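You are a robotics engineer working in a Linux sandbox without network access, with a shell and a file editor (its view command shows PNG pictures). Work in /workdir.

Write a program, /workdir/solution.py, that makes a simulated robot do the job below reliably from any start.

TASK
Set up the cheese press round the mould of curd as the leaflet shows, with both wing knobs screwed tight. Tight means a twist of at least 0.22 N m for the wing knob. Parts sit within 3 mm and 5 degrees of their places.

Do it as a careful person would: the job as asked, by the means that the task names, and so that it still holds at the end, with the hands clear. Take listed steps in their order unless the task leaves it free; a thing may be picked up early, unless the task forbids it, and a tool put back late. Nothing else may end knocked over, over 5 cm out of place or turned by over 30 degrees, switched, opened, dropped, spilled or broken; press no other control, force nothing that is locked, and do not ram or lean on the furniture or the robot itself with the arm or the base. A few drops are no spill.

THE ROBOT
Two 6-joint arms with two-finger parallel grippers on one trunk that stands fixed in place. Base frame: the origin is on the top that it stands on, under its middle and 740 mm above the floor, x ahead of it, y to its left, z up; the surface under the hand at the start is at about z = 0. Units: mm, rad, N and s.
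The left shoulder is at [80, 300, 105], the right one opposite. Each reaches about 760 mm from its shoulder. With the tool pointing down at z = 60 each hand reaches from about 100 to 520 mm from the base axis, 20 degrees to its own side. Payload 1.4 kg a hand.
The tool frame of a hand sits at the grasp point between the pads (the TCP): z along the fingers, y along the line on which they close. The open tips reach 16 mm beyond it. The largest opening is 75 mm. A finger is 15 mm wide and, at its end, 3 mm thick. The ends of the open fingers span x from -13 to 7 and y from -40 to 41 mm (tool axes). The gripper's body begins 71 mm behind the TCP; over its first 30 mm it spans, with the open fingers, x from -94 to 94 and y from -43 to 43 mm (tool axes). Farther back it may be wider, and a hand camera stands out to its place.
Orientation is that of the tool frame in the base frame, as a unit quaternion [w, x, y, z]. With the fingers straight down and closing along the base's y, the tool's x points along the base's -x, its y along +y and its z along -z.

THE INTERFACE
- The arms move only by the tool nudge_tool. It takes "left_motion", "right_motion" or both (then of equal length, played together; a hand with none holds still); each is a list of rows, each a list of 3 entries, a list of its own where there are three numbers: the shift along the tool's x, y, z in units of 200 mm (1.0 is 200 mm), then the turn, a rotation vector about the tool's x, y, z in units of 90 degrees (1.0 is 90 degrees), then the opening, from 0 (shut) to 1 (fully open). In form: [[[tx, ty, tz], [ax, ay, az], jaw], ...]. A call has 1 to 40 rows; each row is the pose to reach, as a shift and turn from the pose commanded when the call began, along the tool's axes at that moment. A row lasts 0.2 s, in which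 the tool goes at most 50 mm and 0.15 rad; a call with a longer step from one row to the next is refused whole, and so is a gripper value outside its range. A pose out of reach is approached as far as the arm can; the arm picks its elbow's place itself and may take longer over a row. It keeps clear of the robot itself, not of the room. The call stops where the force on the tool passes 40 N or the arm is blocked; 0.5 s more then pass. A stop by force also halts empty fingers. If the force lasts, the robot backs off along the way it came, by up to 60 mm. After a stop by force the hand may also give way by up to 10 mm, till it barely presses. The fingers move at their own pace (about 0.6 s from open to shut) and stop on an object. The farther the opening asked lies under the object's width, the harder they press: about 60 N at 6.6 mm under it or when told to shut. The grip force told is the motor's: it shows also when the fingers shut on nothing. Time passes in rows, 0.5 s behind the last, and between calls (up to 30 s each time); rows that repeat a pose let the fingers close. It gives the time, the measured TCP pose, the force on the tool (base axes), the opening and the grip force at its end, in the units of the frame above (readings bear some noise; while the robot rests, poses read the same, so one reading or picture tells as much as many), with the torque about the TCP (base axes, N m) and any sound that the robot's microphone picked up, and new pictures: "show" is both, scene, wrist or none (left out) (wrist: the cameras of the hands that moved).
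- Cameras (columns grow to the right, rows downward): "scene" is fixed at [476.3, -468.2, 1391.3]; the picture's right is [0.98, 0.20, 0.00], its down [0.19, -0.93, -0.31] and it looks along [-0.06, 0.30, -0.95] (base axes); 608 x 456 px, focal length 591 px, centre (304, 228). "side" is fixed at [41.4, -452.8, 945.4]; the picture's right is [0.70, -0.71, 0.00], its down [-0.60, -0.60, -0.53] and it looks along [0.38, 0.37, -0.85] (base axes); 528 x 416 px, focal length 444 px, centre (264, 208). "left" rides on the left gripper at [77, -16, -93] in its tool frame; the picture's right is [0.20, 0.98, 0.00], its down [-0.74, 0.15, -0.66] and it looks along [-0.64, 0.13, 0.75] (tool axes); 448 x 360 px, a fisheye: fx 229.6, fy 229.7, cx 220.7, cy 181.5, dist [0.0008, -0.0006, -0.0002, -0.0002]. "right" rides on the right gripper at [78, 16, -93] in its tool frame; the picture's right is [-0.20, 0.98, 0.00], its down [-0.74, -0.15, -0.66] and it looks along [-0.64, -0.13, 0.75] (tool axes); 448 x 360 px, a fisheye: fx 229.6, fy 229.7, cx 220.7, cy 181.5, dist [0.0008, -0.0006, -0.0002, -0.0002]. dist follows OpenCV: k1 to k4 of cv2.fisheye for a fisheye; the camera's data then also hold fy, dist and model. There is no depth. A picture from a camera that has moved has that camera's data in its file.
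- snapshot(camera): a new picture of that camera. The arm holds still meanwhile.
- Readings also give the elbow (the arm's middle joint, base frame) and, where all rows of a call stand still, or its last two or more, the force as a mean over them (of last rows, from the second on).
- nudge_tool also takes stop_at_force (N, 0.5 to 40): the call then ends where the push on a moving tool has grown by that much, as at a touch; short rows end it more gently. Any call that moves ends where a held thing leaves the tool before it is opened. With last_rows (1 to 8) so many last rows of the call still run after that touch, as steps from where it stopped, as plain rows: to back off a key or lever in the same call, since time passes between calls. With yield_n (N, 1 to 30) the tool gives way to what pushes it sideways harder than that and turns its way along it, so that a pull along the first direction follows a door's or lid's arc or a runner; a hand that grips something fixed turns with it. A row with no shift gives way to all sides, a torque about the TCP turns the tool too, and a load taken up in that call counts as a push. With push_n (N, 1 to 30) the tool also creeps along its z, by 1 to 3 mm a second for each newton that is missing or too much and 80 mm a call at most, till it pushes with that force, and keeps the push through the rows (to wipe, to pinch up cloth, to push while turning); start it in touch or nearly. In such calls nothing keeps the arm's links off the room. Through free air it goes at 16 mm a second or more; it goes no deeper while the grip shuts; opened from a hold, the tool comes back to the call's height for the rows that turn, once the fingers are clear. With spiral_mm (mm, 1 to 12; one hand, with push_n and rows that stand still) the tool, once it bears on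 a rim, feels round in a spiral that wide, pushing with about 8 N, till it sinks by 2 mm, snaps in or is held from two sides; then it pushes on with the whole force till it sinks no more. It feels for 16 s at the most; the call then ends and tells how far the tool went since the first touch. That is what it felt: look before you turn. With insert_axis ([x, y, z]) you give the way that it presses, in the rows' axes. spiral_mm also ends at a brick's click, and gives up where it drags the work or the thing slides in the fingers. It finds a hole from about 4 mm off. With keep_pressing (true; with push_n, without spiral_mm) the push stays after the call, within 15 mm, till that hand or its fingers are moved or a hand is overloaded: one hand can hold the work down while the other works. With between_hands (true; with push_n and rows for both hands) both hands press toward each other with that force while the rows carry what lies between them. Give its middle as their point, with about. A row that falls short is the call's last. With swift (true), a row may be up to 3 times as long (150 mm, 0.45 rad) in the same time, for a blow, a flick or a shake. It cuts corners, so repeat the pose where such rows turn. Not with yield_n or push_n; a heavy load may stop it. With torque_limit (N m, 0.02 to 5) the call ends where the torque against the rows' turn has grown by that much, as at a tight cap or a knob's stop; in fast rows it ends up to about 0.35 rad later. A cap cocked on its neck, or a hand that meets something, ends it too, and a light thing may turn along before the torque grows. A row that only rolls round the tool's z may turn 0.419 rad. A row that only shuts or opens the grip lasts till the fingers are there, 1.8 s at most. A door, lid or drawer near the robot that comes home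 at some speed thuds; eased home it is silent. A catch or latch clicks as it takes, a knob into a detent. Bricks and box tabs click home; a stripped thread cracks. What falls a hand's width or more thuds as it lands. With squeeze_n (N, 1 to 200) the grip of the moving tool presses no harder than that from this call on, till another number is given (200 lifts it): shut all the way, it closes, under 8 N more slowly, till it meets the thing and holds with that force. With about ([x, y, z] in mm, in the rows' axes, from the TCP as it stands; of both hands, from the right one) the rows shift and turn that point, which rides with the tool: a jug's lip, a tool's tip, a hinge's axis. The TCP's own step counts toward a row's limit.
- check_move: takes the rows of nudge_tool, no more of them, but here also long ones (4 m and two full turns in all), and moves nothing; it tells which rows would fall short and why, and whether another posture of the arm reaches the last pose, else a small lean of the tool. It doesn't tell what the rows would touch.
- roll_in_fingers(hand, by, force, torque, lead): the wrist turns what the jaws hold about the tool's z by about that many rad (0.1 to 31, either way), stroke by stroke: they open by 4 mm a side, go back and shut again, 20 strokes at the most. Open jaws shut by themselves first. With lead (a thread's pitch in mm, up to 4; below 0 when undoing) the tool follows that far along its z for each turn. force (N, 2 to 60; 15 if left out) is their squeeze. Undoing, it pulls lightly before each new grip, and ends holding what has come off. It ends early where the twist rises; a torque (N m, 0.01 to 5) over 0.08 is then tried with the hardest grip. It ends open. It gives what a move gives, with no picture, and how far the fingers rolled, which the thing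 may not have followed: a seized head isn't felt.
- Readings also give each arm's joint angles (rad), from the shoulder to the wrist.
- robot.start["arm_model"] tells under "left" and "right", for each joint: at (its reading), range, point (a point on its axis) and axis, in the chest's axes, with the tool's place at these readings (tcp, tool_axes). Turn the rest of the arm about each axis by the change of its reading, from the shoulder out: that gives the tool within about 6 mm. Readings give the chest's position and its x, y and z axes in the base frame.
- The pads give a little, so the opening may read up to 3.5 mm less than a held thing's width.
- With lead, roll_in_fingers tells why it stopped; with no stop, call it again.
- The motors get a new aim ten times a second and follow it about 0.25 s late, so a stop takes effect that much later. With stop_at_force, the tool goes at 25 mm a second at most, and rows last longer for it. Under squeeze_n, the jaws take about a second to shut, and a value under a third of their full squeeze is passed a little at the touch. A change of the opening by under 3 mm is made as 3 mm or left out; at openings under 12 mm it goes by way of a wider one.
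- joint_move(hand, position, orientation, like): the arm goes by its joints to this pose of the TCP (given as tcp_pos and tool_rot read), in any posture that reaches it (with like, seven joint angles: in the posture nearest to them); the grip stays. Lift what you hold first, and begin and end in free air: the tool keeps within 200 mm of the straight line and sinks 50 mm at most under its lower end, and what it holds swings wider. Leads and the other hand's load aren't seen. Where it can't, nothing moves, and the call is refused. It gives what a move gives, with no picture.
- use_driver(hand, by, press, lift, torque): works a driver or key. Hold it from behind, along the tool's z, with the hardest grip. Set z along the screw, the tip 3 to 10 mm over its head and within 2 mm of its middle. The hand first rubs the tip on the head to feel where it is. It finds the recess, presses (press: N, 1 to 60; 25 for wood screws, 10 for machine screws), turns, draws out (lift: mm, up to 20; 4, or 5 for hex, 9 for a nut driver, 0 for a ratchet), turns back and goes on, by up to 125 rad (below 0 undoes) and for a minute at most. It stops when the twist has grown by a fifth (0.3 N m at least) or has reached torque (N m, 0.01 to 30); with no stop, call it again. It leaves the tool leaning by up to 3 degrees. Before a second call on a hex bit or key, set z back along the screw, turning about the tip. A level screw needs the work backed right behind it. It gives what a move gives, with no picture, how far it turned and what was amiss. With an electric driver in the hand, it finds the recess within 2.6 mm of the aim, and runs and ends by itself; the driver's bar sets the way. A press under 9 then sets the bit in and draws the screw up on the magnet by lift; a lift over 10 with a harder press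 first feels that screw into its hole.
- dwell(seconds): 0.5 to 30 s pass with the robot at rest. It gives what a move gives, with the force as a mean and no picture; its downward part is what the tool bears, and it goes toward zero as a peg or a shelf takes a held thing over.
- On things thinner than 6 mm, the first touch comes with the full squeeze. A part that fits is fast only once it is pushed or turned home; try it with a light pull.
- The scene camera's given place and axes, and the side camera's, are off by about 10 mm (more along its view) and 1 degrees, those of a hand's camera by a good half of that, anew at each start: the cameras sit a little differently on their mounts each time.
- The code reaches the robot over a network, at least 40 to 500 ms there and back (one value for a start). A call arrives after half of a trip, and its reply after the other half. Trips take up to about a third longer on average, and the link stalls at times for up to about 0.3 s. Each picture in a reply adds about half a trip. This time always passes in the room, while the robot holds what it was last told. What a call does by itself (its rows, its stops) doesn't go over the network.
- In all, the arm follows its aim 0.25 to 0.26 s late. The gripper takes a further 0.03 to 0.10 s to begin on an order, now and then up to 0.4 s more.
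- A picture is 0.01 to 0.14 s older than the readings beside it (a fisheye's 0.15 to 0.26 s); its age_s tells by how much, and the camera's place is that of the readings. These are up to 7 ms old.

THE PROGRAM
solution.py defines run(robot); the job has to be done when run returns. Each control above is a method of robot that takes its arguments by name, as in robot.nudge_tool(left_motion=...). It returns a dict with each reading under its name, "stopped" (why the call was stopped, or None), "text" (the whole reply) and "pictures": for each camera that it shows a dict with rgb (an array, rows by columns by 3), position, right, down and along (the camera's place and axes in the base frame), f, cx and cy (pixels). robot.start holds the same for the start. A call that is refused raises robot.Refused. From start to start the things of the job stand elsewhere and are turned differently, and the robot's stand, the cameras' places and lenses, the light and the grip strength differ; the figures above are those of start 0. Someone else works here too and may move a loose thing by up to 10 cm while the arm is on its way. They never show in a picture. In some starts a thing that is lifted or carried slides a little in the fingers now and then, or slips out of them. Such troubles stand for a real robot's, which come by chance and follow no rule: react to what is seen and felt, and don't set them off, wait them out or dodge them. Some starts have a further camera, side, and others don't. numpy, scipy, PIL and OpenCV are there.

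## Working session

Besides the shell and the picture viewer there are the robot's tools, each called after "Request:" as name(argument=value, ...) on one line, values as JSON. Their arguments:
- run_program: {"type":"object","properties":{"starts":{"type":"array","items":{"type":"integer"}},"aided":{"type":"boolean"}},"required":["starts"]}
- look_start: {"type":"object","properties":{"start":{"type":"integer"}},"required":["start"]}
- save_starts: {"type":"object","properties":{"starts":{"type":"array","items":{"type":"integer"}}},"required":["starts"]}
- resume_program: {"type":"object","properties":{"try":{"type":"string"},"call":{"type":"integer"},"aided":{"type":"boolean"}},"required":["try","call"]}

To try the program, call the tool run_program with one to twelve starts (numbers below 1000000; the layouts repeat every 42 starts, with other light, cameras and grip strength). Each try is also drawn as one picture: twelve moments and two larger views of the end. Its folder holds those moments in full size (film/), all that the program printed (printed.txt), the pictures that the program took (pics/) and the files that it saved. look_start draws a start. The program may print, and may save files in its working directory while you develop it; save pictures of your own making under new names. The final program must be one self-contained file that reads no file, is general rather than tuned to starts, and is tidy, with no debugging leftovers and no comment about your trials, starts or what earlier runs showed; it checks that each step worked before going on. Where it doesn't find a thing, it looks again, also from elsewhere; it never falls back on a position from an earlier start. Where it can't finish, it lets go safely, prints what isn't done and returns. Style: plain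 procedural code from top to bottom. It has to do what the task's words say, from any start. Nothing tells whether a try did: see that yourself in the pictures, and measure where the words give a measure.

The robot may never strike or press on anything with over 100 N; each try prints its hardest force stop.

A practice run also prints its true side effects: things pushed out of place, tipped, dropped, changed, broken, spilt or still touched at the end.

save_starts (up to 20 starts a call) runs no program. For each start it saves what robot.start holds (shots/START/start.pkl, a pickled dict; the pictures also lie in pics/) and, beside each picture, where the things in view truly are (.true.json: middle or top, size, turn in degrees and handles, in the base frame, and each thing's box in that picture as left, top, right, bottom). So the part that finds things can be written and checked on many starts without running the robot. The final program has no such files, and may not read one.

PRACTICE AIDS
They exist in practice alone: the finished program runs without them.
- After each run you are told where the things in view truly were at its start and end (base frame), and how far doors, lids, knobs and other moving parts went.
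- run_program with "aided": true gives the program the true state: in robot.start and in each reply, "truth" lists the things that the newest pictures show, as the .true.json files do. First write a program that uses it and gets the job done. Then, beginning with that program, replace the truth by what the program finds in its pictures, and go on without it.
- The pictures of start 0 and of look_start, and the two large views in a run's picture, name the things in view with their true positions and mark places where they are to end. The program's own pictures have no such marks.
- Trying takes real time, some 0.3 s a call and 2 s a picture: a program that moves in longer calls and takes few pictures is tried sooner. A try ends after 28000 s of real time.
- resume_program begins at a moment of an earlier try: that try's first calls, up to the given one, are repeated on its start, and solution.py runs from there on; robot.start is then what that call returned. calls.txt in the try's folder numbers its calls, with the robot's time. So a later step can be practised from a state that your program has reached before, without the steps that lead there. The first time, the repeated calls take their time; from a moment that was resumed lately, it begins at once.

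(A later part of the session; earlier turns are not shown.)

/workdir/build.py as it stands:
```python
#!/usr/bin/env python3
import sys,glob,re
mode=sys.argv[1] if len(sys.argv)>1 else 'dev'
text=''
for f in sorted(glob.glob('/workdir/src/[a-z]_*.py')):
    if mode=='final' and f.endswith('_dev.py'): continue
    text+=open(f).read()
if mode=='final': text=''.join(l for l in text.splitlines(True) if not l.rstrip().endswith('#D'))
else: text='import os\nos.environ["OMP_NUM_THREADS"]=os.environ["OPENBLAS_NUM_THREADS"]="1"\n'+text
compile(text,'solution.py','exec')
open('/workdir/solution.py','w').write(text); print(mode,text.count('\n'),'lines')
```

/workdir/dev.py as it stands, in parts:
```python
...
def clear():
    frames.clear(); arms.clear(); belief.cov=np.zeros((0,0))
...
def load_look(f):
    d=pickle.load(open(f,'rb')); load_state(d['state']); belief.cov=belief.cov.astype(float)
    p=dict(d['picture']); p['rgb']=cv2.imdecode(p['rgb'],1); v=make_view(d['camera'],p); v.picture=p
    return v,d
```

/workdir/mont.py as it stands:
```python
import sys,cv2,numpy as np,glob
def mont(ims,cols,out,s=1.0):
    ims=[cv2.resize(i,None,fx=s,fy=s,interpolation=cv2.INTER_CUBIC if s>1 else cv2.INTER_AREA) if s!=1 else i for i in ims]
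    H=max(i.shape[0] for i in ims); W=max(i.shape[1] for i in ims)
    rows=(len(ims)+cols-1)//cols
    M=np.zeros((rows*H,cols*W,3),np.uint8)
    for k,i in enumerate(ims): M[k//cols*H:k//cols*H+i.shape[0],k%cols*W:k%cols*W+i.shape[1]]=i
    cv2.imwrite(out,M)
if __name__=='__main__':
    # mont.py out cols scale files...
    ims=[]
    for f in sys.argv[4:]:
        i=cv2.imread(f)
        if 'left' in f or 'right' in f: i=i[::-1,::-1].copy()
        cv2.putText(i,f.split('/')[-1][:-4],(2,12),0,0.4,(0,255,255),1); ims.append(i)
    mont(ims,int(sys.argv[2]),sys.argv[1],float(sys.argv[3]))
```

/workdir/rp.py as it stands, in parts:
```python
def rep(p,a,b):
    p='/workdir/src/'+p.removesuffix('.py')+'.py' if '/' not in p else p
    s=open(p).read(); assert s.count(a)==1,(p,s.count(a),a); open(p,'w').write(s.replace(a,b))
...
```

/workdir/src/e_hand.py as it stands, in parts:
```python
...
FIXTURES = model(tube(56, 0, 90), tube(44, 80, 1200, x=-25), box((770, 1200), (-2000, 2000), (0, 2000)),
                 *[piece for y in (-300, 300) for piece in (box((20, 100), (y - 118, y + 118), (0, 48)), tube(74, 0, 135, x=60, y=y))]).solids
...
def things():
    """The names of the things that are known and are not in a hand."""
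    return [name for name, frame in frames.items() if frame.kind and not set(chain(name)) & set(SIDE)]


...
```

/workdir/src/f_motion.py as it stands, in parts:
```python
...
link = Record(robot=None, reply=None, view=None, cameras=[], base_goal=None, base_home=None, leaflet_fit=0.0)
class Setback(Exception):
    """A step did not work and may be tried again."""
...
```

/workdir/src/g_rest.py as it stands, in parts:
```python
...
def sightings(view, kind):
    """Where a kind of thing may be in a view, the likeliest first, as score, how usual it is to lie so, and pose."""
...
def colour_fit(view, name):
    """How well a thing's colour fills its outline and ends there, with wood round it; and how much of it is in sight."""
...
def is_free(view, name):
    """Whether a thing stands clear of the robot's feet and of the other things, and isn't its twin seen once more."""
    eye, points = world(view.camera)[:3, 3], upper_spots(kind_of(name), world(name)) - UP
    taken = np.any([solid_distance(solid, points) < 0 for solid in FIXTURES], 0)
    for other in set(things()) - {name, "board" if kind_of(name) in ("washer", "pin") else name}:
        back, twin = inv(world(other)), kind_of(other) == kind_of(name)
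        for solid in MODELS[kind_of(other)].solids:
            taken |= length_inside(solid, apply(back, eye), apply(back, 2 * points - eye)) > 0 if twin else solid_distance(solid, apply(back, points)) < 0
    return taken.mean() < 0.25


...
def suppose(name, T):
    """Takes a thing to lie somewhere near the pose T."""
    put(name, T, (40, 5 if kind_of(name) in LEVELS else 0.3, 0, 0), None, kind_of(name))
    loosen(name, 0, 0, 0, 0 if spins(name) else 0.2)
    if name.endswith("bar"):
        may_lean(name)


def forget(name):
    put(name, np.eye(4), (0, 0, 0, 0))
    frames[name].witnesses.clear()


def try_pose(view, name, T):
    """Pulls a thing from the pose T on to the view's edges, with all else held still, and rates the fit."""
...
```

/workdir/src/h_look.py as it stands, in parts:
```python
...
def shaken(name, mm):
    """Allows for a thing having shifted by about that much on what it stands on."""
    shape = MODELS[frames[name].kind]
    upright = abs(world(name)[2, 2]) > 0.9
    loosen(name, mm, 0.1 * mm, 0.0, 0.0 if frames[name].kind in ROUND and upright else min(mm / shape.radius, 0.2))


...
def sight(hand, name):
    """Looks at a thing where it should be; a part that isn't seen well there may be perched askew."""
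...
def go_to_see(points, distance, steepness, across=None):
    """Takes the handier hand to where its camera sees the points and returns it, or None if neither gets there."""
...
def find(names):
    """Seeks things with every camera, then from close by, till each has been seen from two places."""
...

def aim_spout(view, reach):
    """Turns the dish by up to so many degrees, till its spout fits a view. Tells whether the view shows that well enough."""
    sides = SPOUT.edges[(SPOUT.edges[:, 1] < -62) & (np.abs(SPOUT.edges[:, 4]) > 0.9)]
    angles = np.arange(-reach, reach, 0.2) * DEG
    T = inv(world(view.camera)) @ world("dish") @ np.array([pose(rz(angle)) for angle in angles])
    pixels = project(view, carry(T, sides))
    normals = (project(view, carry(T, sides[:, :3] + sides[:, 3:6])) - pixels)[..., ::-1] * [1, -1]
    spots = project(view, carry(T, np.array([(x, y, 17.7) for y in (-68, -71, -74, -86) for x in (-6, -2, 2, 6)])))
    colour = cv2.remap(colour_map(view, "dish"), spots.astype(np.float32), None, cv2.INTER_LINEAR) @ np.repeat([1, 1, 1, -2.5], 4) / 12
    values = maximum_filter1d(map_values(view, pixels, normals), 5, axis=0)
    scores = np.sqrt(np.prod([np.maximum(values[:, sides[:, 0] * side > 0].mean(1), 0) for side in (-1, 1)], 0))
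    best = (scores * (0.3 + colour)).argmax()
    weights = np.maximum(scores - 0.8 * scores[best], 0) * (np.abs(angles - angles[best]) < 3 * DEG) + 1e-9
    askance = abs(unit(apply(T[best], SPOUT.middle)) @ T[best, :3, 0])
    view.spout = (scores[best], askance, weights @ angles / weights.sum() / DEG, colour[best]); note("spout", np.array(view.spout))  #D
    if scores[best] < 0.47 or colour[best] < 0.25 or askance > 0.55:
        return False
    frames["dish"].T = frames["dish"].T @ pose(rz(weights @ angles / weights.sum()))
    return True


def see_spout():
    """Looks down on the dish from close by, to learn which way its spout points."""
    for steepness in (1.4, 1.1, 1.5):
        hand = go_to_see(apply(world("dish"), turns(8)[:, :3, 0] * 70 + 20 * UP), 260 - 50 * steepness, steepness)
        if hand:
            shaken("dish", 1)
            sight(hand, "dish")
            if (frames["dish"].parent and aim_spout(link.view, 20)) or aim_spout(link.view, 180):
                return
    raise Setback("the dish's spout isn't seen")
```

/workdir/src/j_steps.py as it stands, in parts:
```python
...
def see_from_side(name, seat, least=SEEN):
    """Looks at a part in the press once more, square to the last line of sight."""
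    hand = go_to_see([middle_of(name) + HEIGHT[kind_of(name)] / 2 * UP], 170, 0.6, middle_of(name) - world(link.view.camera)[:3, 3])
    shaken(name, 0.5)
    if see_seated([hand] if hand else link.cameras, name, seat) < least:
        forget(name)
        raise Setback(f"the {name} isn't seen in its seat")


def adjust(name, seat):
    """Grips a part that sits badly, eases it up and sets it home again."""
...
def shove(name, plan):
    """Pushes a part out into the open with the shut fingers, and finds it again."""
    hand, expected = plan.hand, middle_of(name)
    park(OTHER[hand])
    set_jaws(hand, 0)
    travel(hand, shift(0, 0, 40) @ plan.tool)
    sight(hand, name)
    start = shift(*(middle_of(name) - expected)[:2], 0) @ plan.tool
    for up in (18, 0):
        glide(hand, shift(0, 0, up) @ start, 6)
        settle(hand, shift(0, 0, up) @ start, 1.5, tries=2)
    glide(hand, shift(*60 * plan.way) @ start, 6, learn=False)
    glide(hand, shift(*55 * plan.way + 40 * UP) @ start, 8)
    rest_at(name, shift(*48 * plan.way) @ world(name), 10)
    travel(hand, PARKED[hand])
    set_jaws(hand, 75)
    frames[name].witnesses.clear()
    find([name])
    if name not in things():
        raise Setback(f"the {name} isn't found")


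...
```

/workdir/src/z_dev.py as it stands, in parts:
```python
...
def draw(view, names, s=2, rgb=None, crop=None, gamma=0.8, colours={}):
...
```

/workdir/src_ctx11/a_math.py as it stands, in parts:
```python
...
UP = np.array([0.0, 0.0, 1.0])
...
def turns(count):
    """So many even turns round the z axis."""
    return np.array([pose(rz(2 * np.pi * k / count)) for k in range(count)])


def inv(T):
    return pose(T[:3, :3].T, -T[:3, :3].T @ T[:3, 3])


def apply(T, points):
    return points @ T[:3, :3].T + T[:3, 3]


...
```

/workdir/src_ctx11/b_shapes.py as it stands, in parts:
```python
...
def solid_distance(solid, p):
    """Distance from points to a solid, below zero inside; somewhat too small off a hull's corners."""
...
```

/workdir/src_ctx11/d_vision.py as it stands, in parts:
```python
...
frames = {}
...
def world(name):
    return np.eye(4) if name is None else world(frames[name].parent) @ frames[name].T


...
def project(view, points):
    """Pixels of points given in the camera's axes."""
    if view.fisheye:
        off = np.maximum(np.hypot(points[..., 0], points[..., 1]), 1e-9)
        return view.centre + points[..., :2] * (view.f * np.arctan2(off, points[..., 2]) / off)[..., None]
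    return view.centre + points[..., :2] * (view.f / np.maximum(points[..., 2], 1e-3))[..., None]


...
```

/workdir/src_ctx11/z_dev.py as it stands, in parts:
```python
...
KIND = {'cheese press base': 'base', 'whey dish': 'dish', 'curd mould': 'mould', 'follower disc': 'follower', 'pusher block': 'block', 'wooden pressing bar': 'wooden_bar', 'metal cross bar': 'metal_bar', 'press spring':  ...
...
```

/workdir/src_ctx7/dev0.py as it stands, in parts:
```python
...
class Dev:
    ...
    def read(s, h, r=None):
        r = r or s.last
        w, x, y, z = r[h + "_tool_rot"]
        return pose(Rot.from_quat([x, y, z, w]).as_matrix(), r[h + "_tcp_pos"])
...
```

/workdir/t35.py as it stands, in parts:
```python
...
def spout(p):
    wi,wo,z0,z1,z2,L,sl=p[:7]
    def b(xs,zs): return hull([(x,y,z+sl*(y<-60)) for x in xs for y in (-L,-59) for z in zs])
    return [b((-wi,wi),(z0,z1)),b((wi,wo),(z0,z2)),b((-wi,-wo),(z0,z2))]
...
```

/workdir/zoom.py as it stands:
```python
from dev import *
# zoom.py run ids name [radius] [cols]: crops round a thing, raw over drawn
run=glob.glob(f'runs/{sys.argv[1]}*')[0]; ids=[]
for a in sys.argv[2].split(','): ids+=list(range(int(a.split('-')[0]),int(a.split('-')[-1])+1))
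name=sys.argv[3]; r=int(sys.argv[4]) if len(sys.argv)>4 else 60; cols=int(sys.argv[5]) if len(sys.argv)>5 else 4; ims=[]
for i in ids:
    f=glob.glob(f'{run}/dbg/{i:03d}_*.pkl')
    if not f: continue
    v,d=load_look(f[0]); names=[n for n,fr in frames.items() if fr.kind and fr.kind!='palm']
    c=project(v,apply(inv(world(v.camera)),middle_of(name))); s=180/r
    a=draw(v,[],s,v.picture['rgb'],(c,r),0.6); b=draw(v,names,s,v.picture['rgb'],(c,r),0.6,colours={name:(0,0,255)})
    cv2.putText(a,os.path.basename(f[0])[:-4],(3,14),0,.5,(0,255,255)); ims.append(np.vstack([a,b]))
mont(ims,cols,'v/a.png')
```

```bash
cd /workdir; cat > t51.py <<'EOF'
from dev import *
run='runs/050_start9'
ims=[]
for i in (139,141,147,148):
    f=glob.glob(f'{run}/dbg/{i:03d}_*.pkl')[0]
    v,d=load_look(f)
    ts=[t for t in d['truth'] if KIND[t['name']]=='knob']
    print(f,[(t['centre'],t['yaw'],t['tilt']) for t in ts])
    if frames['knob 2'].kind: print(' mine',world('knob 2').round(2), colour_fit(v,'knob 2'), v.last)
    c=project(v,apply(inv(world(v.camera)),np.array([102.,-183,10])))
    im=draw(v,['knob 2'] if frames['knob 2'].kind else [],7,v.picture['rgb'],(c,32))
    ims.append(im)
    for sc,us,T in sightings(v,'knob')[:5]:
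        suppose('knob 2',T); fr=is_free(v,'knob 2'); cf=colour_fit(v,'knob 2')
        print('   ',round(sc,2),us,T[:3,3],T[2,2],fr,np.array(cf),np.array(getattr(v,'last',0)),round(try_pose(v,'knob 2',T),2))
mont(ims,2,'v/a.png')
EOF
./py t51.py
```

```text
runs/050_start9/dbg/139_scene.pkl [([102.0, -183.0, 9.0], -70.0, 90), ([426.0, 156.0, 232.0], 106.0, 0)]
 mine [[  -0.61    0.03   -0.79  100.37]
 [  -0.79    0.04    0.61 -196.43]
 [   0.06    1.      0.      9.18]
 [   0.      0.      0.      1.  ]] (np.float32(0.73672533), np.float64(1.0)) (np.float32(0.7207617), np.float32(0.25631747), np.float64(0.7614107883817427), np.float64(1.0))
    0.66 1 [ 103.55 -176.18    9.17] 6.123233995736766e-17 False [1.1 1. ] [0.89 0.06 0.96 1.  ] 0.0
    0.61 0.88 [ 69.  248.   23.2] -1.0 False [0.27 1.  ] [0.87 0.67 0.31 1.  ] 0.0
    0.55 1 [514.45 228.18   9.17] 6.123233995736765e-17 False [0.63 0.03] [0.46 0.02 0.95 0.03] 0.0
    0.58 0.88 [  72.  -205.    23.2] -1.0 False [0.43 1.  ] [0.72 0.48 0.5  1.  ] 0.0
    0.58 0.88 [  96.  -178.    23.2] -0.9999999999999999 True [0.95 1.  ] [0.79 0.16 0.88 1.  ] 0.27
runs/050_start9/dbg/141_side.pkl [([102.0, -183.0, 9.0], -70.0, 90), ([426.0, 156.0, 232.0], 106.0, 0)]
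 mine [[  -0.61    0.03   -0.79  100.37]
 [  -0.79    0.04    0.61 -196.42]
 [   0.06    1.      0.      9.18]
 [   0.      0.      0.      1.  ]] (np.float32(0.50973), np.float64(1.0)) (np.float32(0.5445865), np.float32(0.23471935), np.float64(0.8185567010309278), np.float64(1.0))
    0.65 1 [ 103.55 -176.18    9.17] 6.123233995736766e-17 False [0.95 1.  ] [0.69 0.03 0.99 1.  ] 0.0
    0.55 1 [ 464.73 -430.87    9.17] 6.123233995736766e-17 True [1.03 0.34] [0.83 0.14 0.88 0.34] 0.36
    0.55 1 [ 392.73 -465.24    9.17] 6.123233995736766e-17 True [0.79 0.33] [0.8  0.3  0.74 0.33] 0.18
    0.54 1 [ 437.73 -445.87    9.17] 6.123233995736766e-17 True [0.93 0.26] [0.89 0.3  0.74 0.26] 0.3
    0.57 0.88 [ 450.  -454.    23.2] -1.0 True [0.85 0.13] [0.94 0.43 0.67 0.13] 0.0
runs/050_start9/dbg/147_scene.pkl [([102.0, -183.0, 9.0], -70.0, 90), ([426.0, 156.0, 232.0], 106.0, 0)]
    0.67 1 [ 103.55 -176.18    9.17] 6.123233995736766e-17 False [1.1 1. ] [0.89 0.06 0.96 1.  ] 0.0
    0.6 0.88 [ 69.  248.   23.2] -1.0 False [0.36 1.  ] [0.88 0.62 0.36 1.  ] 0.0
    0.56 1 [510.52 240.65   9.17] 6.123233995736765e-17 False [0.3  0.06] [0.25 0.04 0.86 0.06] 0.0
    0.59 0.88 [  72.  -244.    23.2] -0.9999999999999999 False [0.29 1.  ] [0.78 0.59 0.35 1.  ] 0.0
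    0.58 0.88 [  72.  -205.    23.2] -1.0 False [0.44 1.  ] [0.72 0.48 0.51 1.  ] 0.0
runs/050_start9/dbg/148_scene.pkl [([102.0, -183.0, 9.0], -70.0, 90), ([426.0, 156.0, 232.0], 106.0, 0)]
    0.67 1 [ 103.55 -176.18    9.17] 6.123233995736766e-17 False [1.1 1. ] [0.89 0.06 0.96 1.  ] 0.0
    0.6 0.88 [ 69.  248.   23.2] -1.0 False [0.36 1.  ] [0.88 0.62 0.36 1.  ] 0.0
    0.56 1 [510.52 240.65   9.17] 6.123233995736765e-17 False [0.3  0.06] [0.25 0.04 0.86 0.06] 0.0
    0.59 0.88 [  72.  -244.    23.2] -0.9999999999999999 False [0.29 1.  ] [0.78 0.59 0.35 1.  ] 0.0
    0.58 0.88 [  72.  -205.    23.2] -1.0 False [0.44 1.  ] [0.72 0.48 0.51 1.  ] 0.0
```

View /workdir/v/a.png

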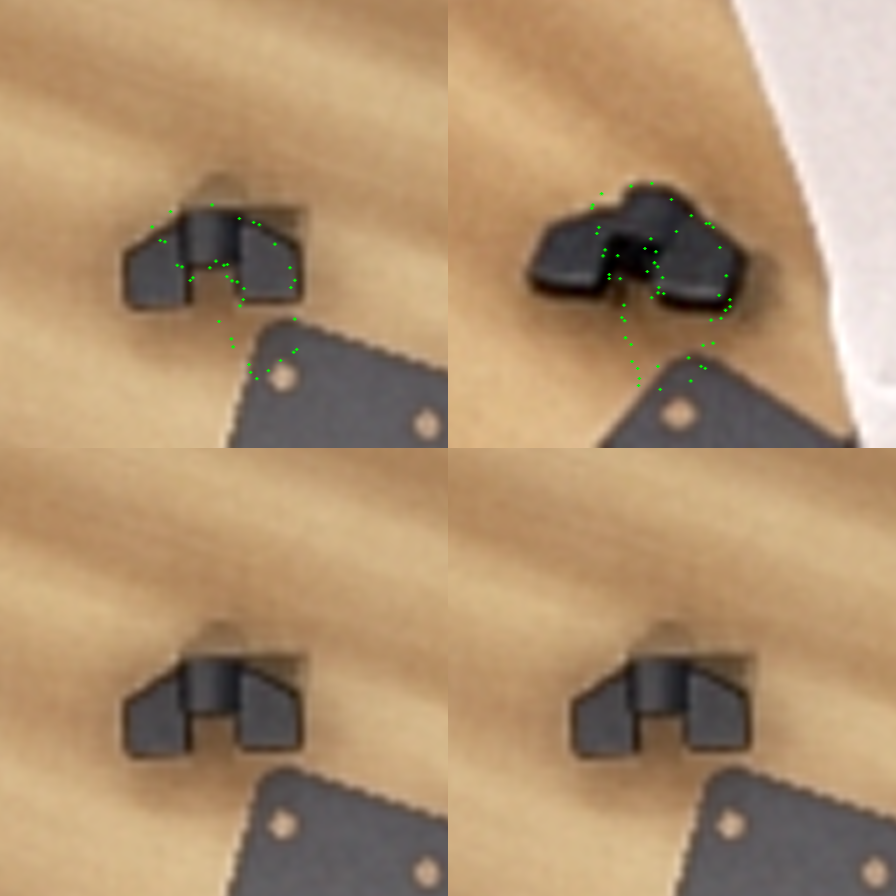

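```bash
cd /workdir; cp -r src src_ctx12; cat rp.py; cat > e.py <<'EOF'
from rp import *
rep('g_rest','''    taken = np.any([solid_distance(solid, points) < 0 for solid in FIXTURES], 0)
''','''    taken = np.any([solid_distance(solid, points * [1, 1, 0] + 24 * UP) < -8 for solid in FIXTURES], 0)
''')
rep('j_steps','''    frames[name].witnesses.clear()
    find([name])
    if name not in things():
        raise Setback(f"the {name} isn't found")
''','''    forget(name)
    find([name])
    if name not in things():
        raise Setback(f"the {name} isn't found")
''')
rep('h_look','def aim_spout(view, reach):','def aim_spout(view, reach, slant=0.55):')
rep('h_look','or askance > 0.55:','or askance > slant:')
rep('h_look','''    """Looks down on the dish from close by, to learn which way its spout points."""
    for steepness in (1.4, 1.1, 1.5):
        hand = go_to_see(apply(world("dish"), turns(8)[:, :3, 0] * 70 + 20 * UP), 260 - 50 * steepness, steepness)
        if hand:
            shaken("dish", 1)
            sight(hand, "dish")
            if (frames["dish"].parent and aim_spout(link.view, 20)) or aim_spout(link.view, 180):
                return
''','''    """Looks down on the dish from close by, to learn which way its spout points; best of all, along the spout."""
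    placed = frames["dish"].parent
    for steepness, slant in ((1.4, 0.55), (1.1, 0.55), (1.5, 0.7), (0.9, 0.9)):
        rim = apply(world("dish"), turns(8)[:, :3, 0] * 70 + 20 * UP)
        hand = go_to_see(rim, 260 - 50 * steepness, steepness, world("dish")[:3, 0] if placed else None)
        if hand:
            shaken("dish", 1)
            sight(hand, "dish")
            if (placed and aim_spout(link.view, 20, slant)) or aim_spout(link.view, 180, slant):
                return
''')
EOF
./py e.py; ./py t51.py | grep -A1 mine;  W=170 ./lg 050_start5 '= fit wooden_bar' | head -70
```

```text
def rep(p,a,b):
    p='/workdir/src/'+p.removesuffix('.py')+'.py' if '/' not in p else p
    s=open(p).read(); assert s.count(a)==1,(p,s.count(a),a); open(p,'w').write(s.replace(a,b))
def cut(p,a,b,new):
    p='/workdir/src/'+p.removesuffix('.py')+'.py' if '/' not in p else p
    s=open(p).read(); i=s.index(a); j=s.index(b,i) if b else len(s); open(p,'w').write(s[:i]+new+s[j:])
 mine [[  -0.61    0.03   -0.79  100.37]
 [  -0.79    0.04    0.61 -196.43]
--
 mine [[  -0.61    0.03   -0.79  100.37]
 [  -0.79    0.04    0.61 -196.42]
[198 ===== fit wooden_bar checkpoint 198 cpu 44 wall 421 MB 322
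[198 plan wooden_bar left cost 9.05 tilt 30 [57.06 4.79 17.53] None
[201 look 67 left 6 {'wooden_bar': 0.61}
[203 look 68 left 5 {'wooden_bar': 0.57}
[206 closed wooden_bar 36 [-0.66 0.39 0.05]
[208 look 69 left 4 {'wooden_bar': 0.69}
[208 place wooden_bar cost inf drop 0
[208 SETBACK the wooden_bar can't be put in as it is held 
[209 look 70 scene 10 {'base': 0.71}
[210 look 71 side 9 {'base': 0.61}
[212 look 72 left 4 {'wooden_bar': 0.69}
[214 look 73 left 4 {'wooden_bar': 0.57}
[221 look 74 scene 9 {}
[221 search scene unsure [] missing []
[222 look 76 side 4 {}
[222 search side unsure [] missing []
[223 look 78 left 3 {'wooden_bar': 0.6}
[223 search left unsure ['wooden_bar'] missing []
[224 search right unsure ['wooden_bar'] missing []
[226 look 82 scene 9 {'wooden_bar': 0.77}
[226 search scene unsure [] missing []
[227 look 84 side 9 {}
[227 search side unsure [] missing []
[227 plan wooden_bar right cost 6.88 tilt 34 [-19.78 0. 18.61] [[ 0. 0. 1. ]
 87.04 139.73]]
[229 look 86 right 9 {'wooden_bar': 0.65}
[231 look 87 right 9 {'wooden_bar': 0.59}
[234 closed wooden_bar 31.5 [-1.16 -0.72 0.18]
[236 look 88 right 9 {'wooden_bar': 0.63}
[238 look 89 right 10 {'wooden_bar': 0.68}
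[244 plan wooden_bar right cost 2.36 tilt 90 [40.86 10.96 9.1 ] None
[246 look 90 right 9 {'wooden_bar': 0.93}
[248 look 91 right 9 {'wooden_bar': 0.83}
[253 closed wooden_bar 18.5 [-0.52 -0.23 -0.69]
[255 look 92 right 10 {'wooden_bar': 0.84}
[255 place wooden_bar cost 0.88 drop 0
[257 look 93 right 9 {'wooden_bar': 0.83}
[260 look 94 left 5 {'base': 0.58, 'wooden_bar': 0.57}
[261 look 95 right 9 {'base': 0.7, 'wooden_bar': 0.82}
[263 lined up 2 3.9 [[0.4, -0.2, 5.4], [0.1, -0.2, 5.3]]
[263 belief - truth [ 0. 1. -4.]
[264 lined up anew 0 4 of 4
[264 look 96 left 5 {'base': 0.64, 'wooden_bar': 0.55}
[265 look 97 right 9 {'base': 0.68, 'wooden_bar': 0.81}
[268 lined up 2 0.9 [[-0.2, 0.3, 6.4], [-0.6, 0.3, 7.3]]
[268 belief - truth [-1. -1. 3.]
[272 sunk [[-0.9, 1.1, -8.8], [-0.9, 1.1, -8.5]] [-1.3, -0.6, 0.3]
[274 look 98 left 4 {'base': 0.57, 'wooden_bar': 0.64}
[275 look 99 right 10 {'base': 0.73, 'wooden_bar': 0.81}
[275 runs free [-22.13 -22.27] -22 1.5
[276 down 10.2 lean 1.5 [-2.2, -4.2, 2.8]
[277 look 100 right 10 {'wooden_bar': 0.83}
[280 down 13.8 lean 2.1 [-1.9, -2.7, 3.8]
[281 look 101 right 10 {'wooden_bar': 0.85}
[284 down 13.1 lean 1.6 [0.4, 0.4, 3.7]
[285 look 102 right 10 {'wooden_bar': 0.83}
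[288 down 13.6 lean 1.6 [-1.6, -1, 4.4]
[289 look 103 right 10 {'wooden_bar': 0.84}
[292 down 13.5 lean 1.7 [-0.1, 0.9, 3.5]
[292 seated [ 0.31 1.33 53.79] [-0.1, 0.9, 3.5]
[296 look 104 right 9 {'wooden_bar': 0.81}
[297 look 105 left 5 {'wooden_bar': 0.5}
[297 placed wooden_bar seen [0.81 0.5 ] [ 0.76 4.43 180.37] high 38 lean 5.2
[297 misfit 2.05 38 5.2 0
[300 look 106 left 9 {'wooden_bar': 0.62}
[300 placed wooden_bar seen [0.62] [ 0.81 1.23 181.76] high 39.4 lean 4.1
[300 misfit 0.69 39.4 4.1 0
[304 look 107 right 9 {'wooden_bar': 0.92}
[306 look 108 right 9 {'wooden_bar': 0.79}
[309 closed wooden_bar 18.5 [-0.47 0.6 -0.32]
```

```bash
cd /workdir; W=170 ./lg 050_start5 '= fit wooden_bar' | sed -n 71,100p; W=170 ./lg 050_start35 '= fit wooden_bar' | grep -v look | head -50; ./py zoom.py 050_start5 99,101,103,105,106,107 wooden_bar 140 3
```

```text
[311 down 2.5 lean 0.9 [0.7, 0.5, 0]
[312 seated [-1.45 -0.03 25.13] [0.7, 0.7, 0.3]
[316 look 109 right 9 {'wooden_bar': 0.86}
[316 placed wooden_bar seen [0.86] [ 0.01 1.15 142.94] high 0.6 lean 0
[316 misfit 0.47 0.6 0 0
[316 misfit 0.47 0.6 0 0
[316 truth base [394, 92, 112] [0, 224] -87 0
[316 truth wooden_bar [394, 91, 150] [141, 160] -87 0
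[316 mine [408.53 86.67 140.2 ] 91.3 base [409.68 86.7 -2.16] 91.9
[316 ===== fit spring 1 checkpoint 316 cpu 64 wall 663 MB 322
[316 plan spring 1 left cost 1.23 tilt 42 [-8.1 0. 28.34] None
[320 look 110 left 5 {'spring 1': 0.82}
[322 look 111 left 4 {'spring 1': 0.66}
[325 closed spring 1 21 [ 1.07 -0.18 1.66]
[327 look 112 left 3 {'spring 1': 0.6}
[327 place spring 1 cost 0.47 drop 0
[329 look 113 left 5 {'spring 1': 0.67}
[331 look 114 left 5 {'base': 0.53, 'spring 1': 0.65}
[334 lined up 1 2.9 [[0.2, 0.3, 5.9]]
[334 belief - truth [ 2. 0. -3.]
[335 look 115 left 6 {'base': 0.56, 'spring 1': 0.61}
[336 lined up 1 1 [[0.3, -0.3, 5.6]]
[336 belief - truth [3. 2. 0.]
[338 sunk [[1.2, 0, -3.2]] [1.7, 0, 0.7]
[339 sunk [[0.7, 0.8, -8.9]] [4, -1.5, 0.2]
[340 down 2.3 lean 0.4 [1.3, -0.7, 2.2]
[341 down 1.3 lean 0 [1.1, -1.5, 1.5]
[342 down -0.3 lean 0.2 [1.3, -0.1, 0.7]
[343 down -0 lean 0.1 [2.2, -0.6, 1.2]
[344 seated [ 2.77 -0.14 -2.52] [-0.2, -1.3, 2.3]
[238 ===== fit wooden_bar checkpoint 238 cpu 46 wall 483 MB 321
[238 plan wooden_bar right cost 10.47 tilt 52 [-68.94 -2.36 13.26] [[ 0. 0. 1. ]
 190.23 140.62]]
[244 SETBACK the wooden_bar isn't where it was 
[247 forgot wooden_bar 0.12 0.51 0.94
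[247 search scene unsure ['wooden_bar'] missing []
[248 search side unsure ['wooden_bar'] missing []
[249 search left unsure ['wooden_bar'] missing []
[250 search right unsure [] missing []
[252 search scene unsure [] missing []
[253 search side unsure [] missing []
[253 plan wooden_bar left cost 6.17 tilt 28 [-19.12 0. 19.39] [[ 0. 0. 1. ]
 189.47 140.18]]
[262 closed wooden_bar 31.4 [-0.02 0.03 0.5 ]
[272 plan wooden_bar right cost 1.93 tilt 90 [-55.14 -10.96 9.1 ] None
[280 closed wooden_bar 18.4 [-0.05 0.75 1.45]
[282 place wooden_bar cost 0.81 drop 0
[291 lined up 2 2.3 [[-0.5, 0.1, 5.4], [-0.5, 0.2, 5.5]]
[291 belief - truth [-0. -0. -3.]
[295 sunk [[-0.7, -0.5, 2.8], [-0.7, -0.5, 3.4]] [-0.6, -0.7, 0.9]
[296 sunk [[-1.3, -0.1, -21.3], [-1.1, 0.2, -23.4]] [0.7, 1, -0.8]
[299 runs free [-20.56 -20.66] -22 1.8
[300 down 13.7 lean 2.3 [3.6, 5.3, 1.3]
[304 down 11.9 lean 2 [3.5, 4.3, 1.6]
[308 down 12 lean 1.8 [3.6, 4, 1.8]
[312 down 11.6 lean 1.8 [2.8, 5.1, 2.1]
[316 down 11.4 lean 1.6 [2.9, 2.9, 2.4]
[316 seated [-1.84 -0.3 42.26] [2.9, 2.9, 2.4]
[321 placed wooden_bar seen [0.72 0.7 ] [ -0.31 -0.68 163.5 ] high 21.4 lean 6.8
[321 misfit 0.24 21.4 6.8 0
[324 placed wooden_bar seen [0.88] [ -0.01 -0.42 163.7 ] high 21.5 lean 6.6
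[324 misfit 0.3 21.5 6.6 0
[334 closed wooden_bar 31.4 [-0.46 -0.18 0.56]
[336 down 0.9 lean 0.3 [2.3, -0.2, 0.3]
[337 seated [ 0.21 -0.34 2.85] [2.6, -0.5, 0.8]
[341 placed wooden_bar seen [0.72] [ 0.28 -0.54 142.58] high 0.4 lean 0.4
[341 misfit 0.21 0.4 0.4 0
[341 misfit 0.21 0.4 0.4 0
[341 truth base [504, 196, 112] [0, 224] 150 0
[341 truth wooden_bar [503, 195, 150] [141, 160] 150 0
[341 mine [490.54 189.64 140.39] -31 base [490.94 190.02 -1.82] -31.1
[341 ===== fit spring 1 checkpoint 341 cpu 65 wall 724 MB 321
[341 plan spring 1 left cost 4.36 tilt 42 [-8.1 0. 28.34] [[ 0. 0. 1. ]
 189.64 158.59]]
[350 closed spring 1 19.8 [ 0.28 -0.84 0.36]
[359 plan spring 1 left cost 1.33 tilt 66 [-8.75 0. 24.76] None
[367 closed spring 1 20.6 [ 0.38 -0.34 0.04]
[369 place spring 1 cost 0.56 drop 0
[376 lined up 1 1.7 [[-1.2, -0.8, 2.8]]
[376 belief - truth [-3. -1. -7.]
```

View /workdir/v/a.png

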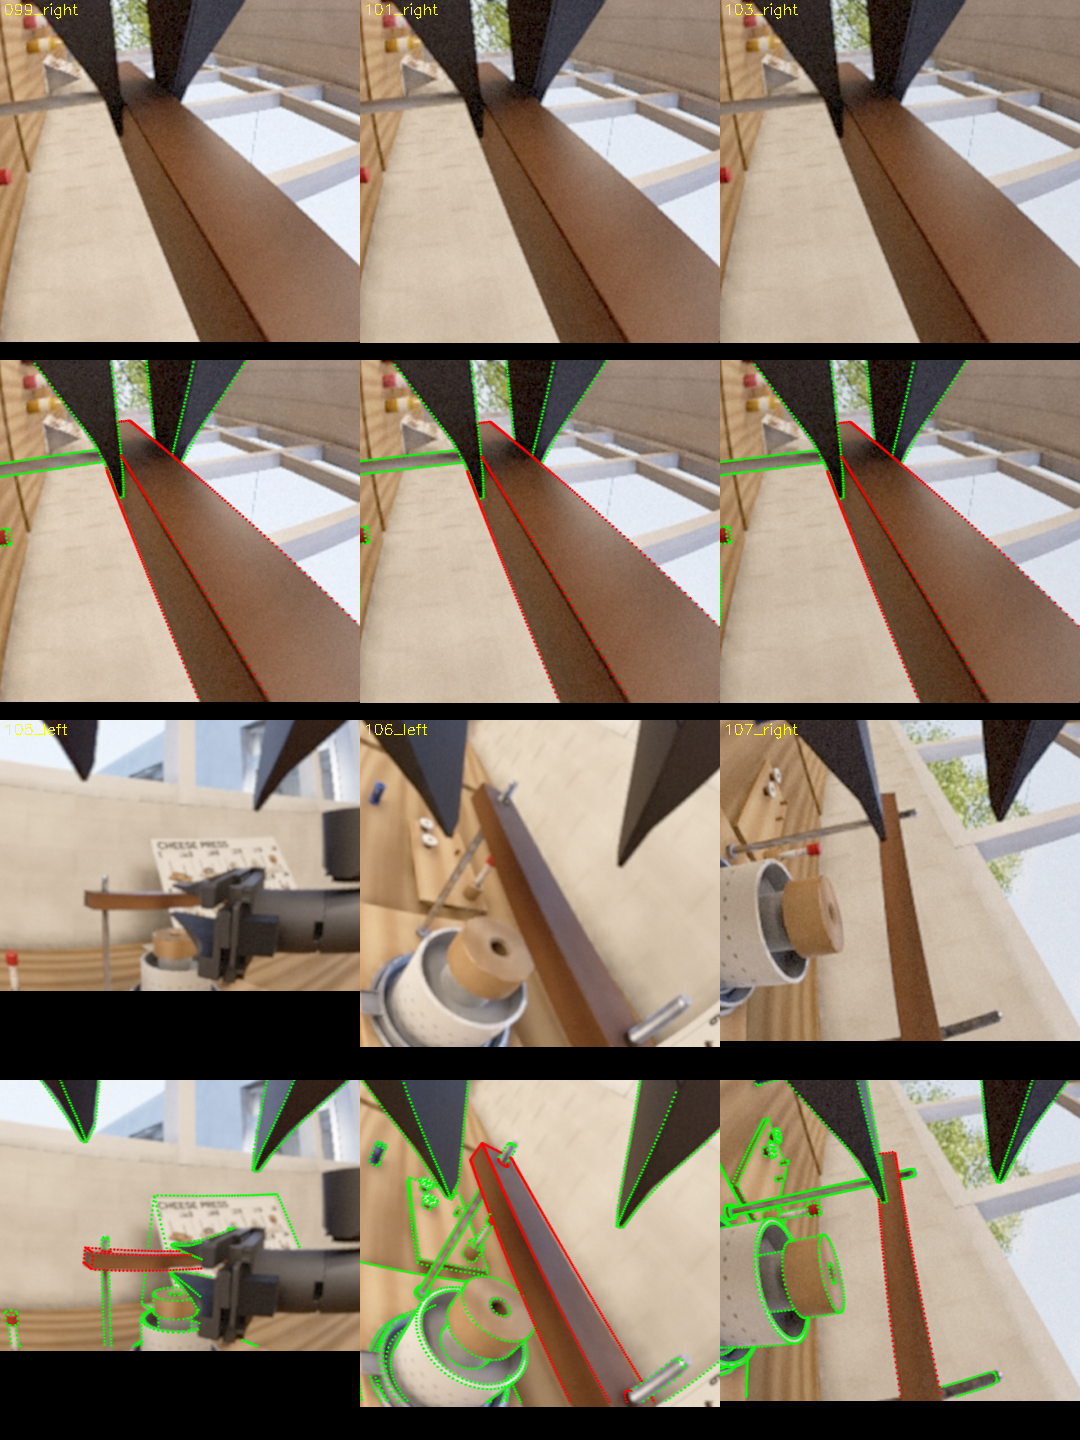

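```bash
cd /workdir; rm half.txt; ./build.py dev; ./py -c "import ast;ast.parse(open('solution.py').read())"
```

```text
dev 2996 lines
```

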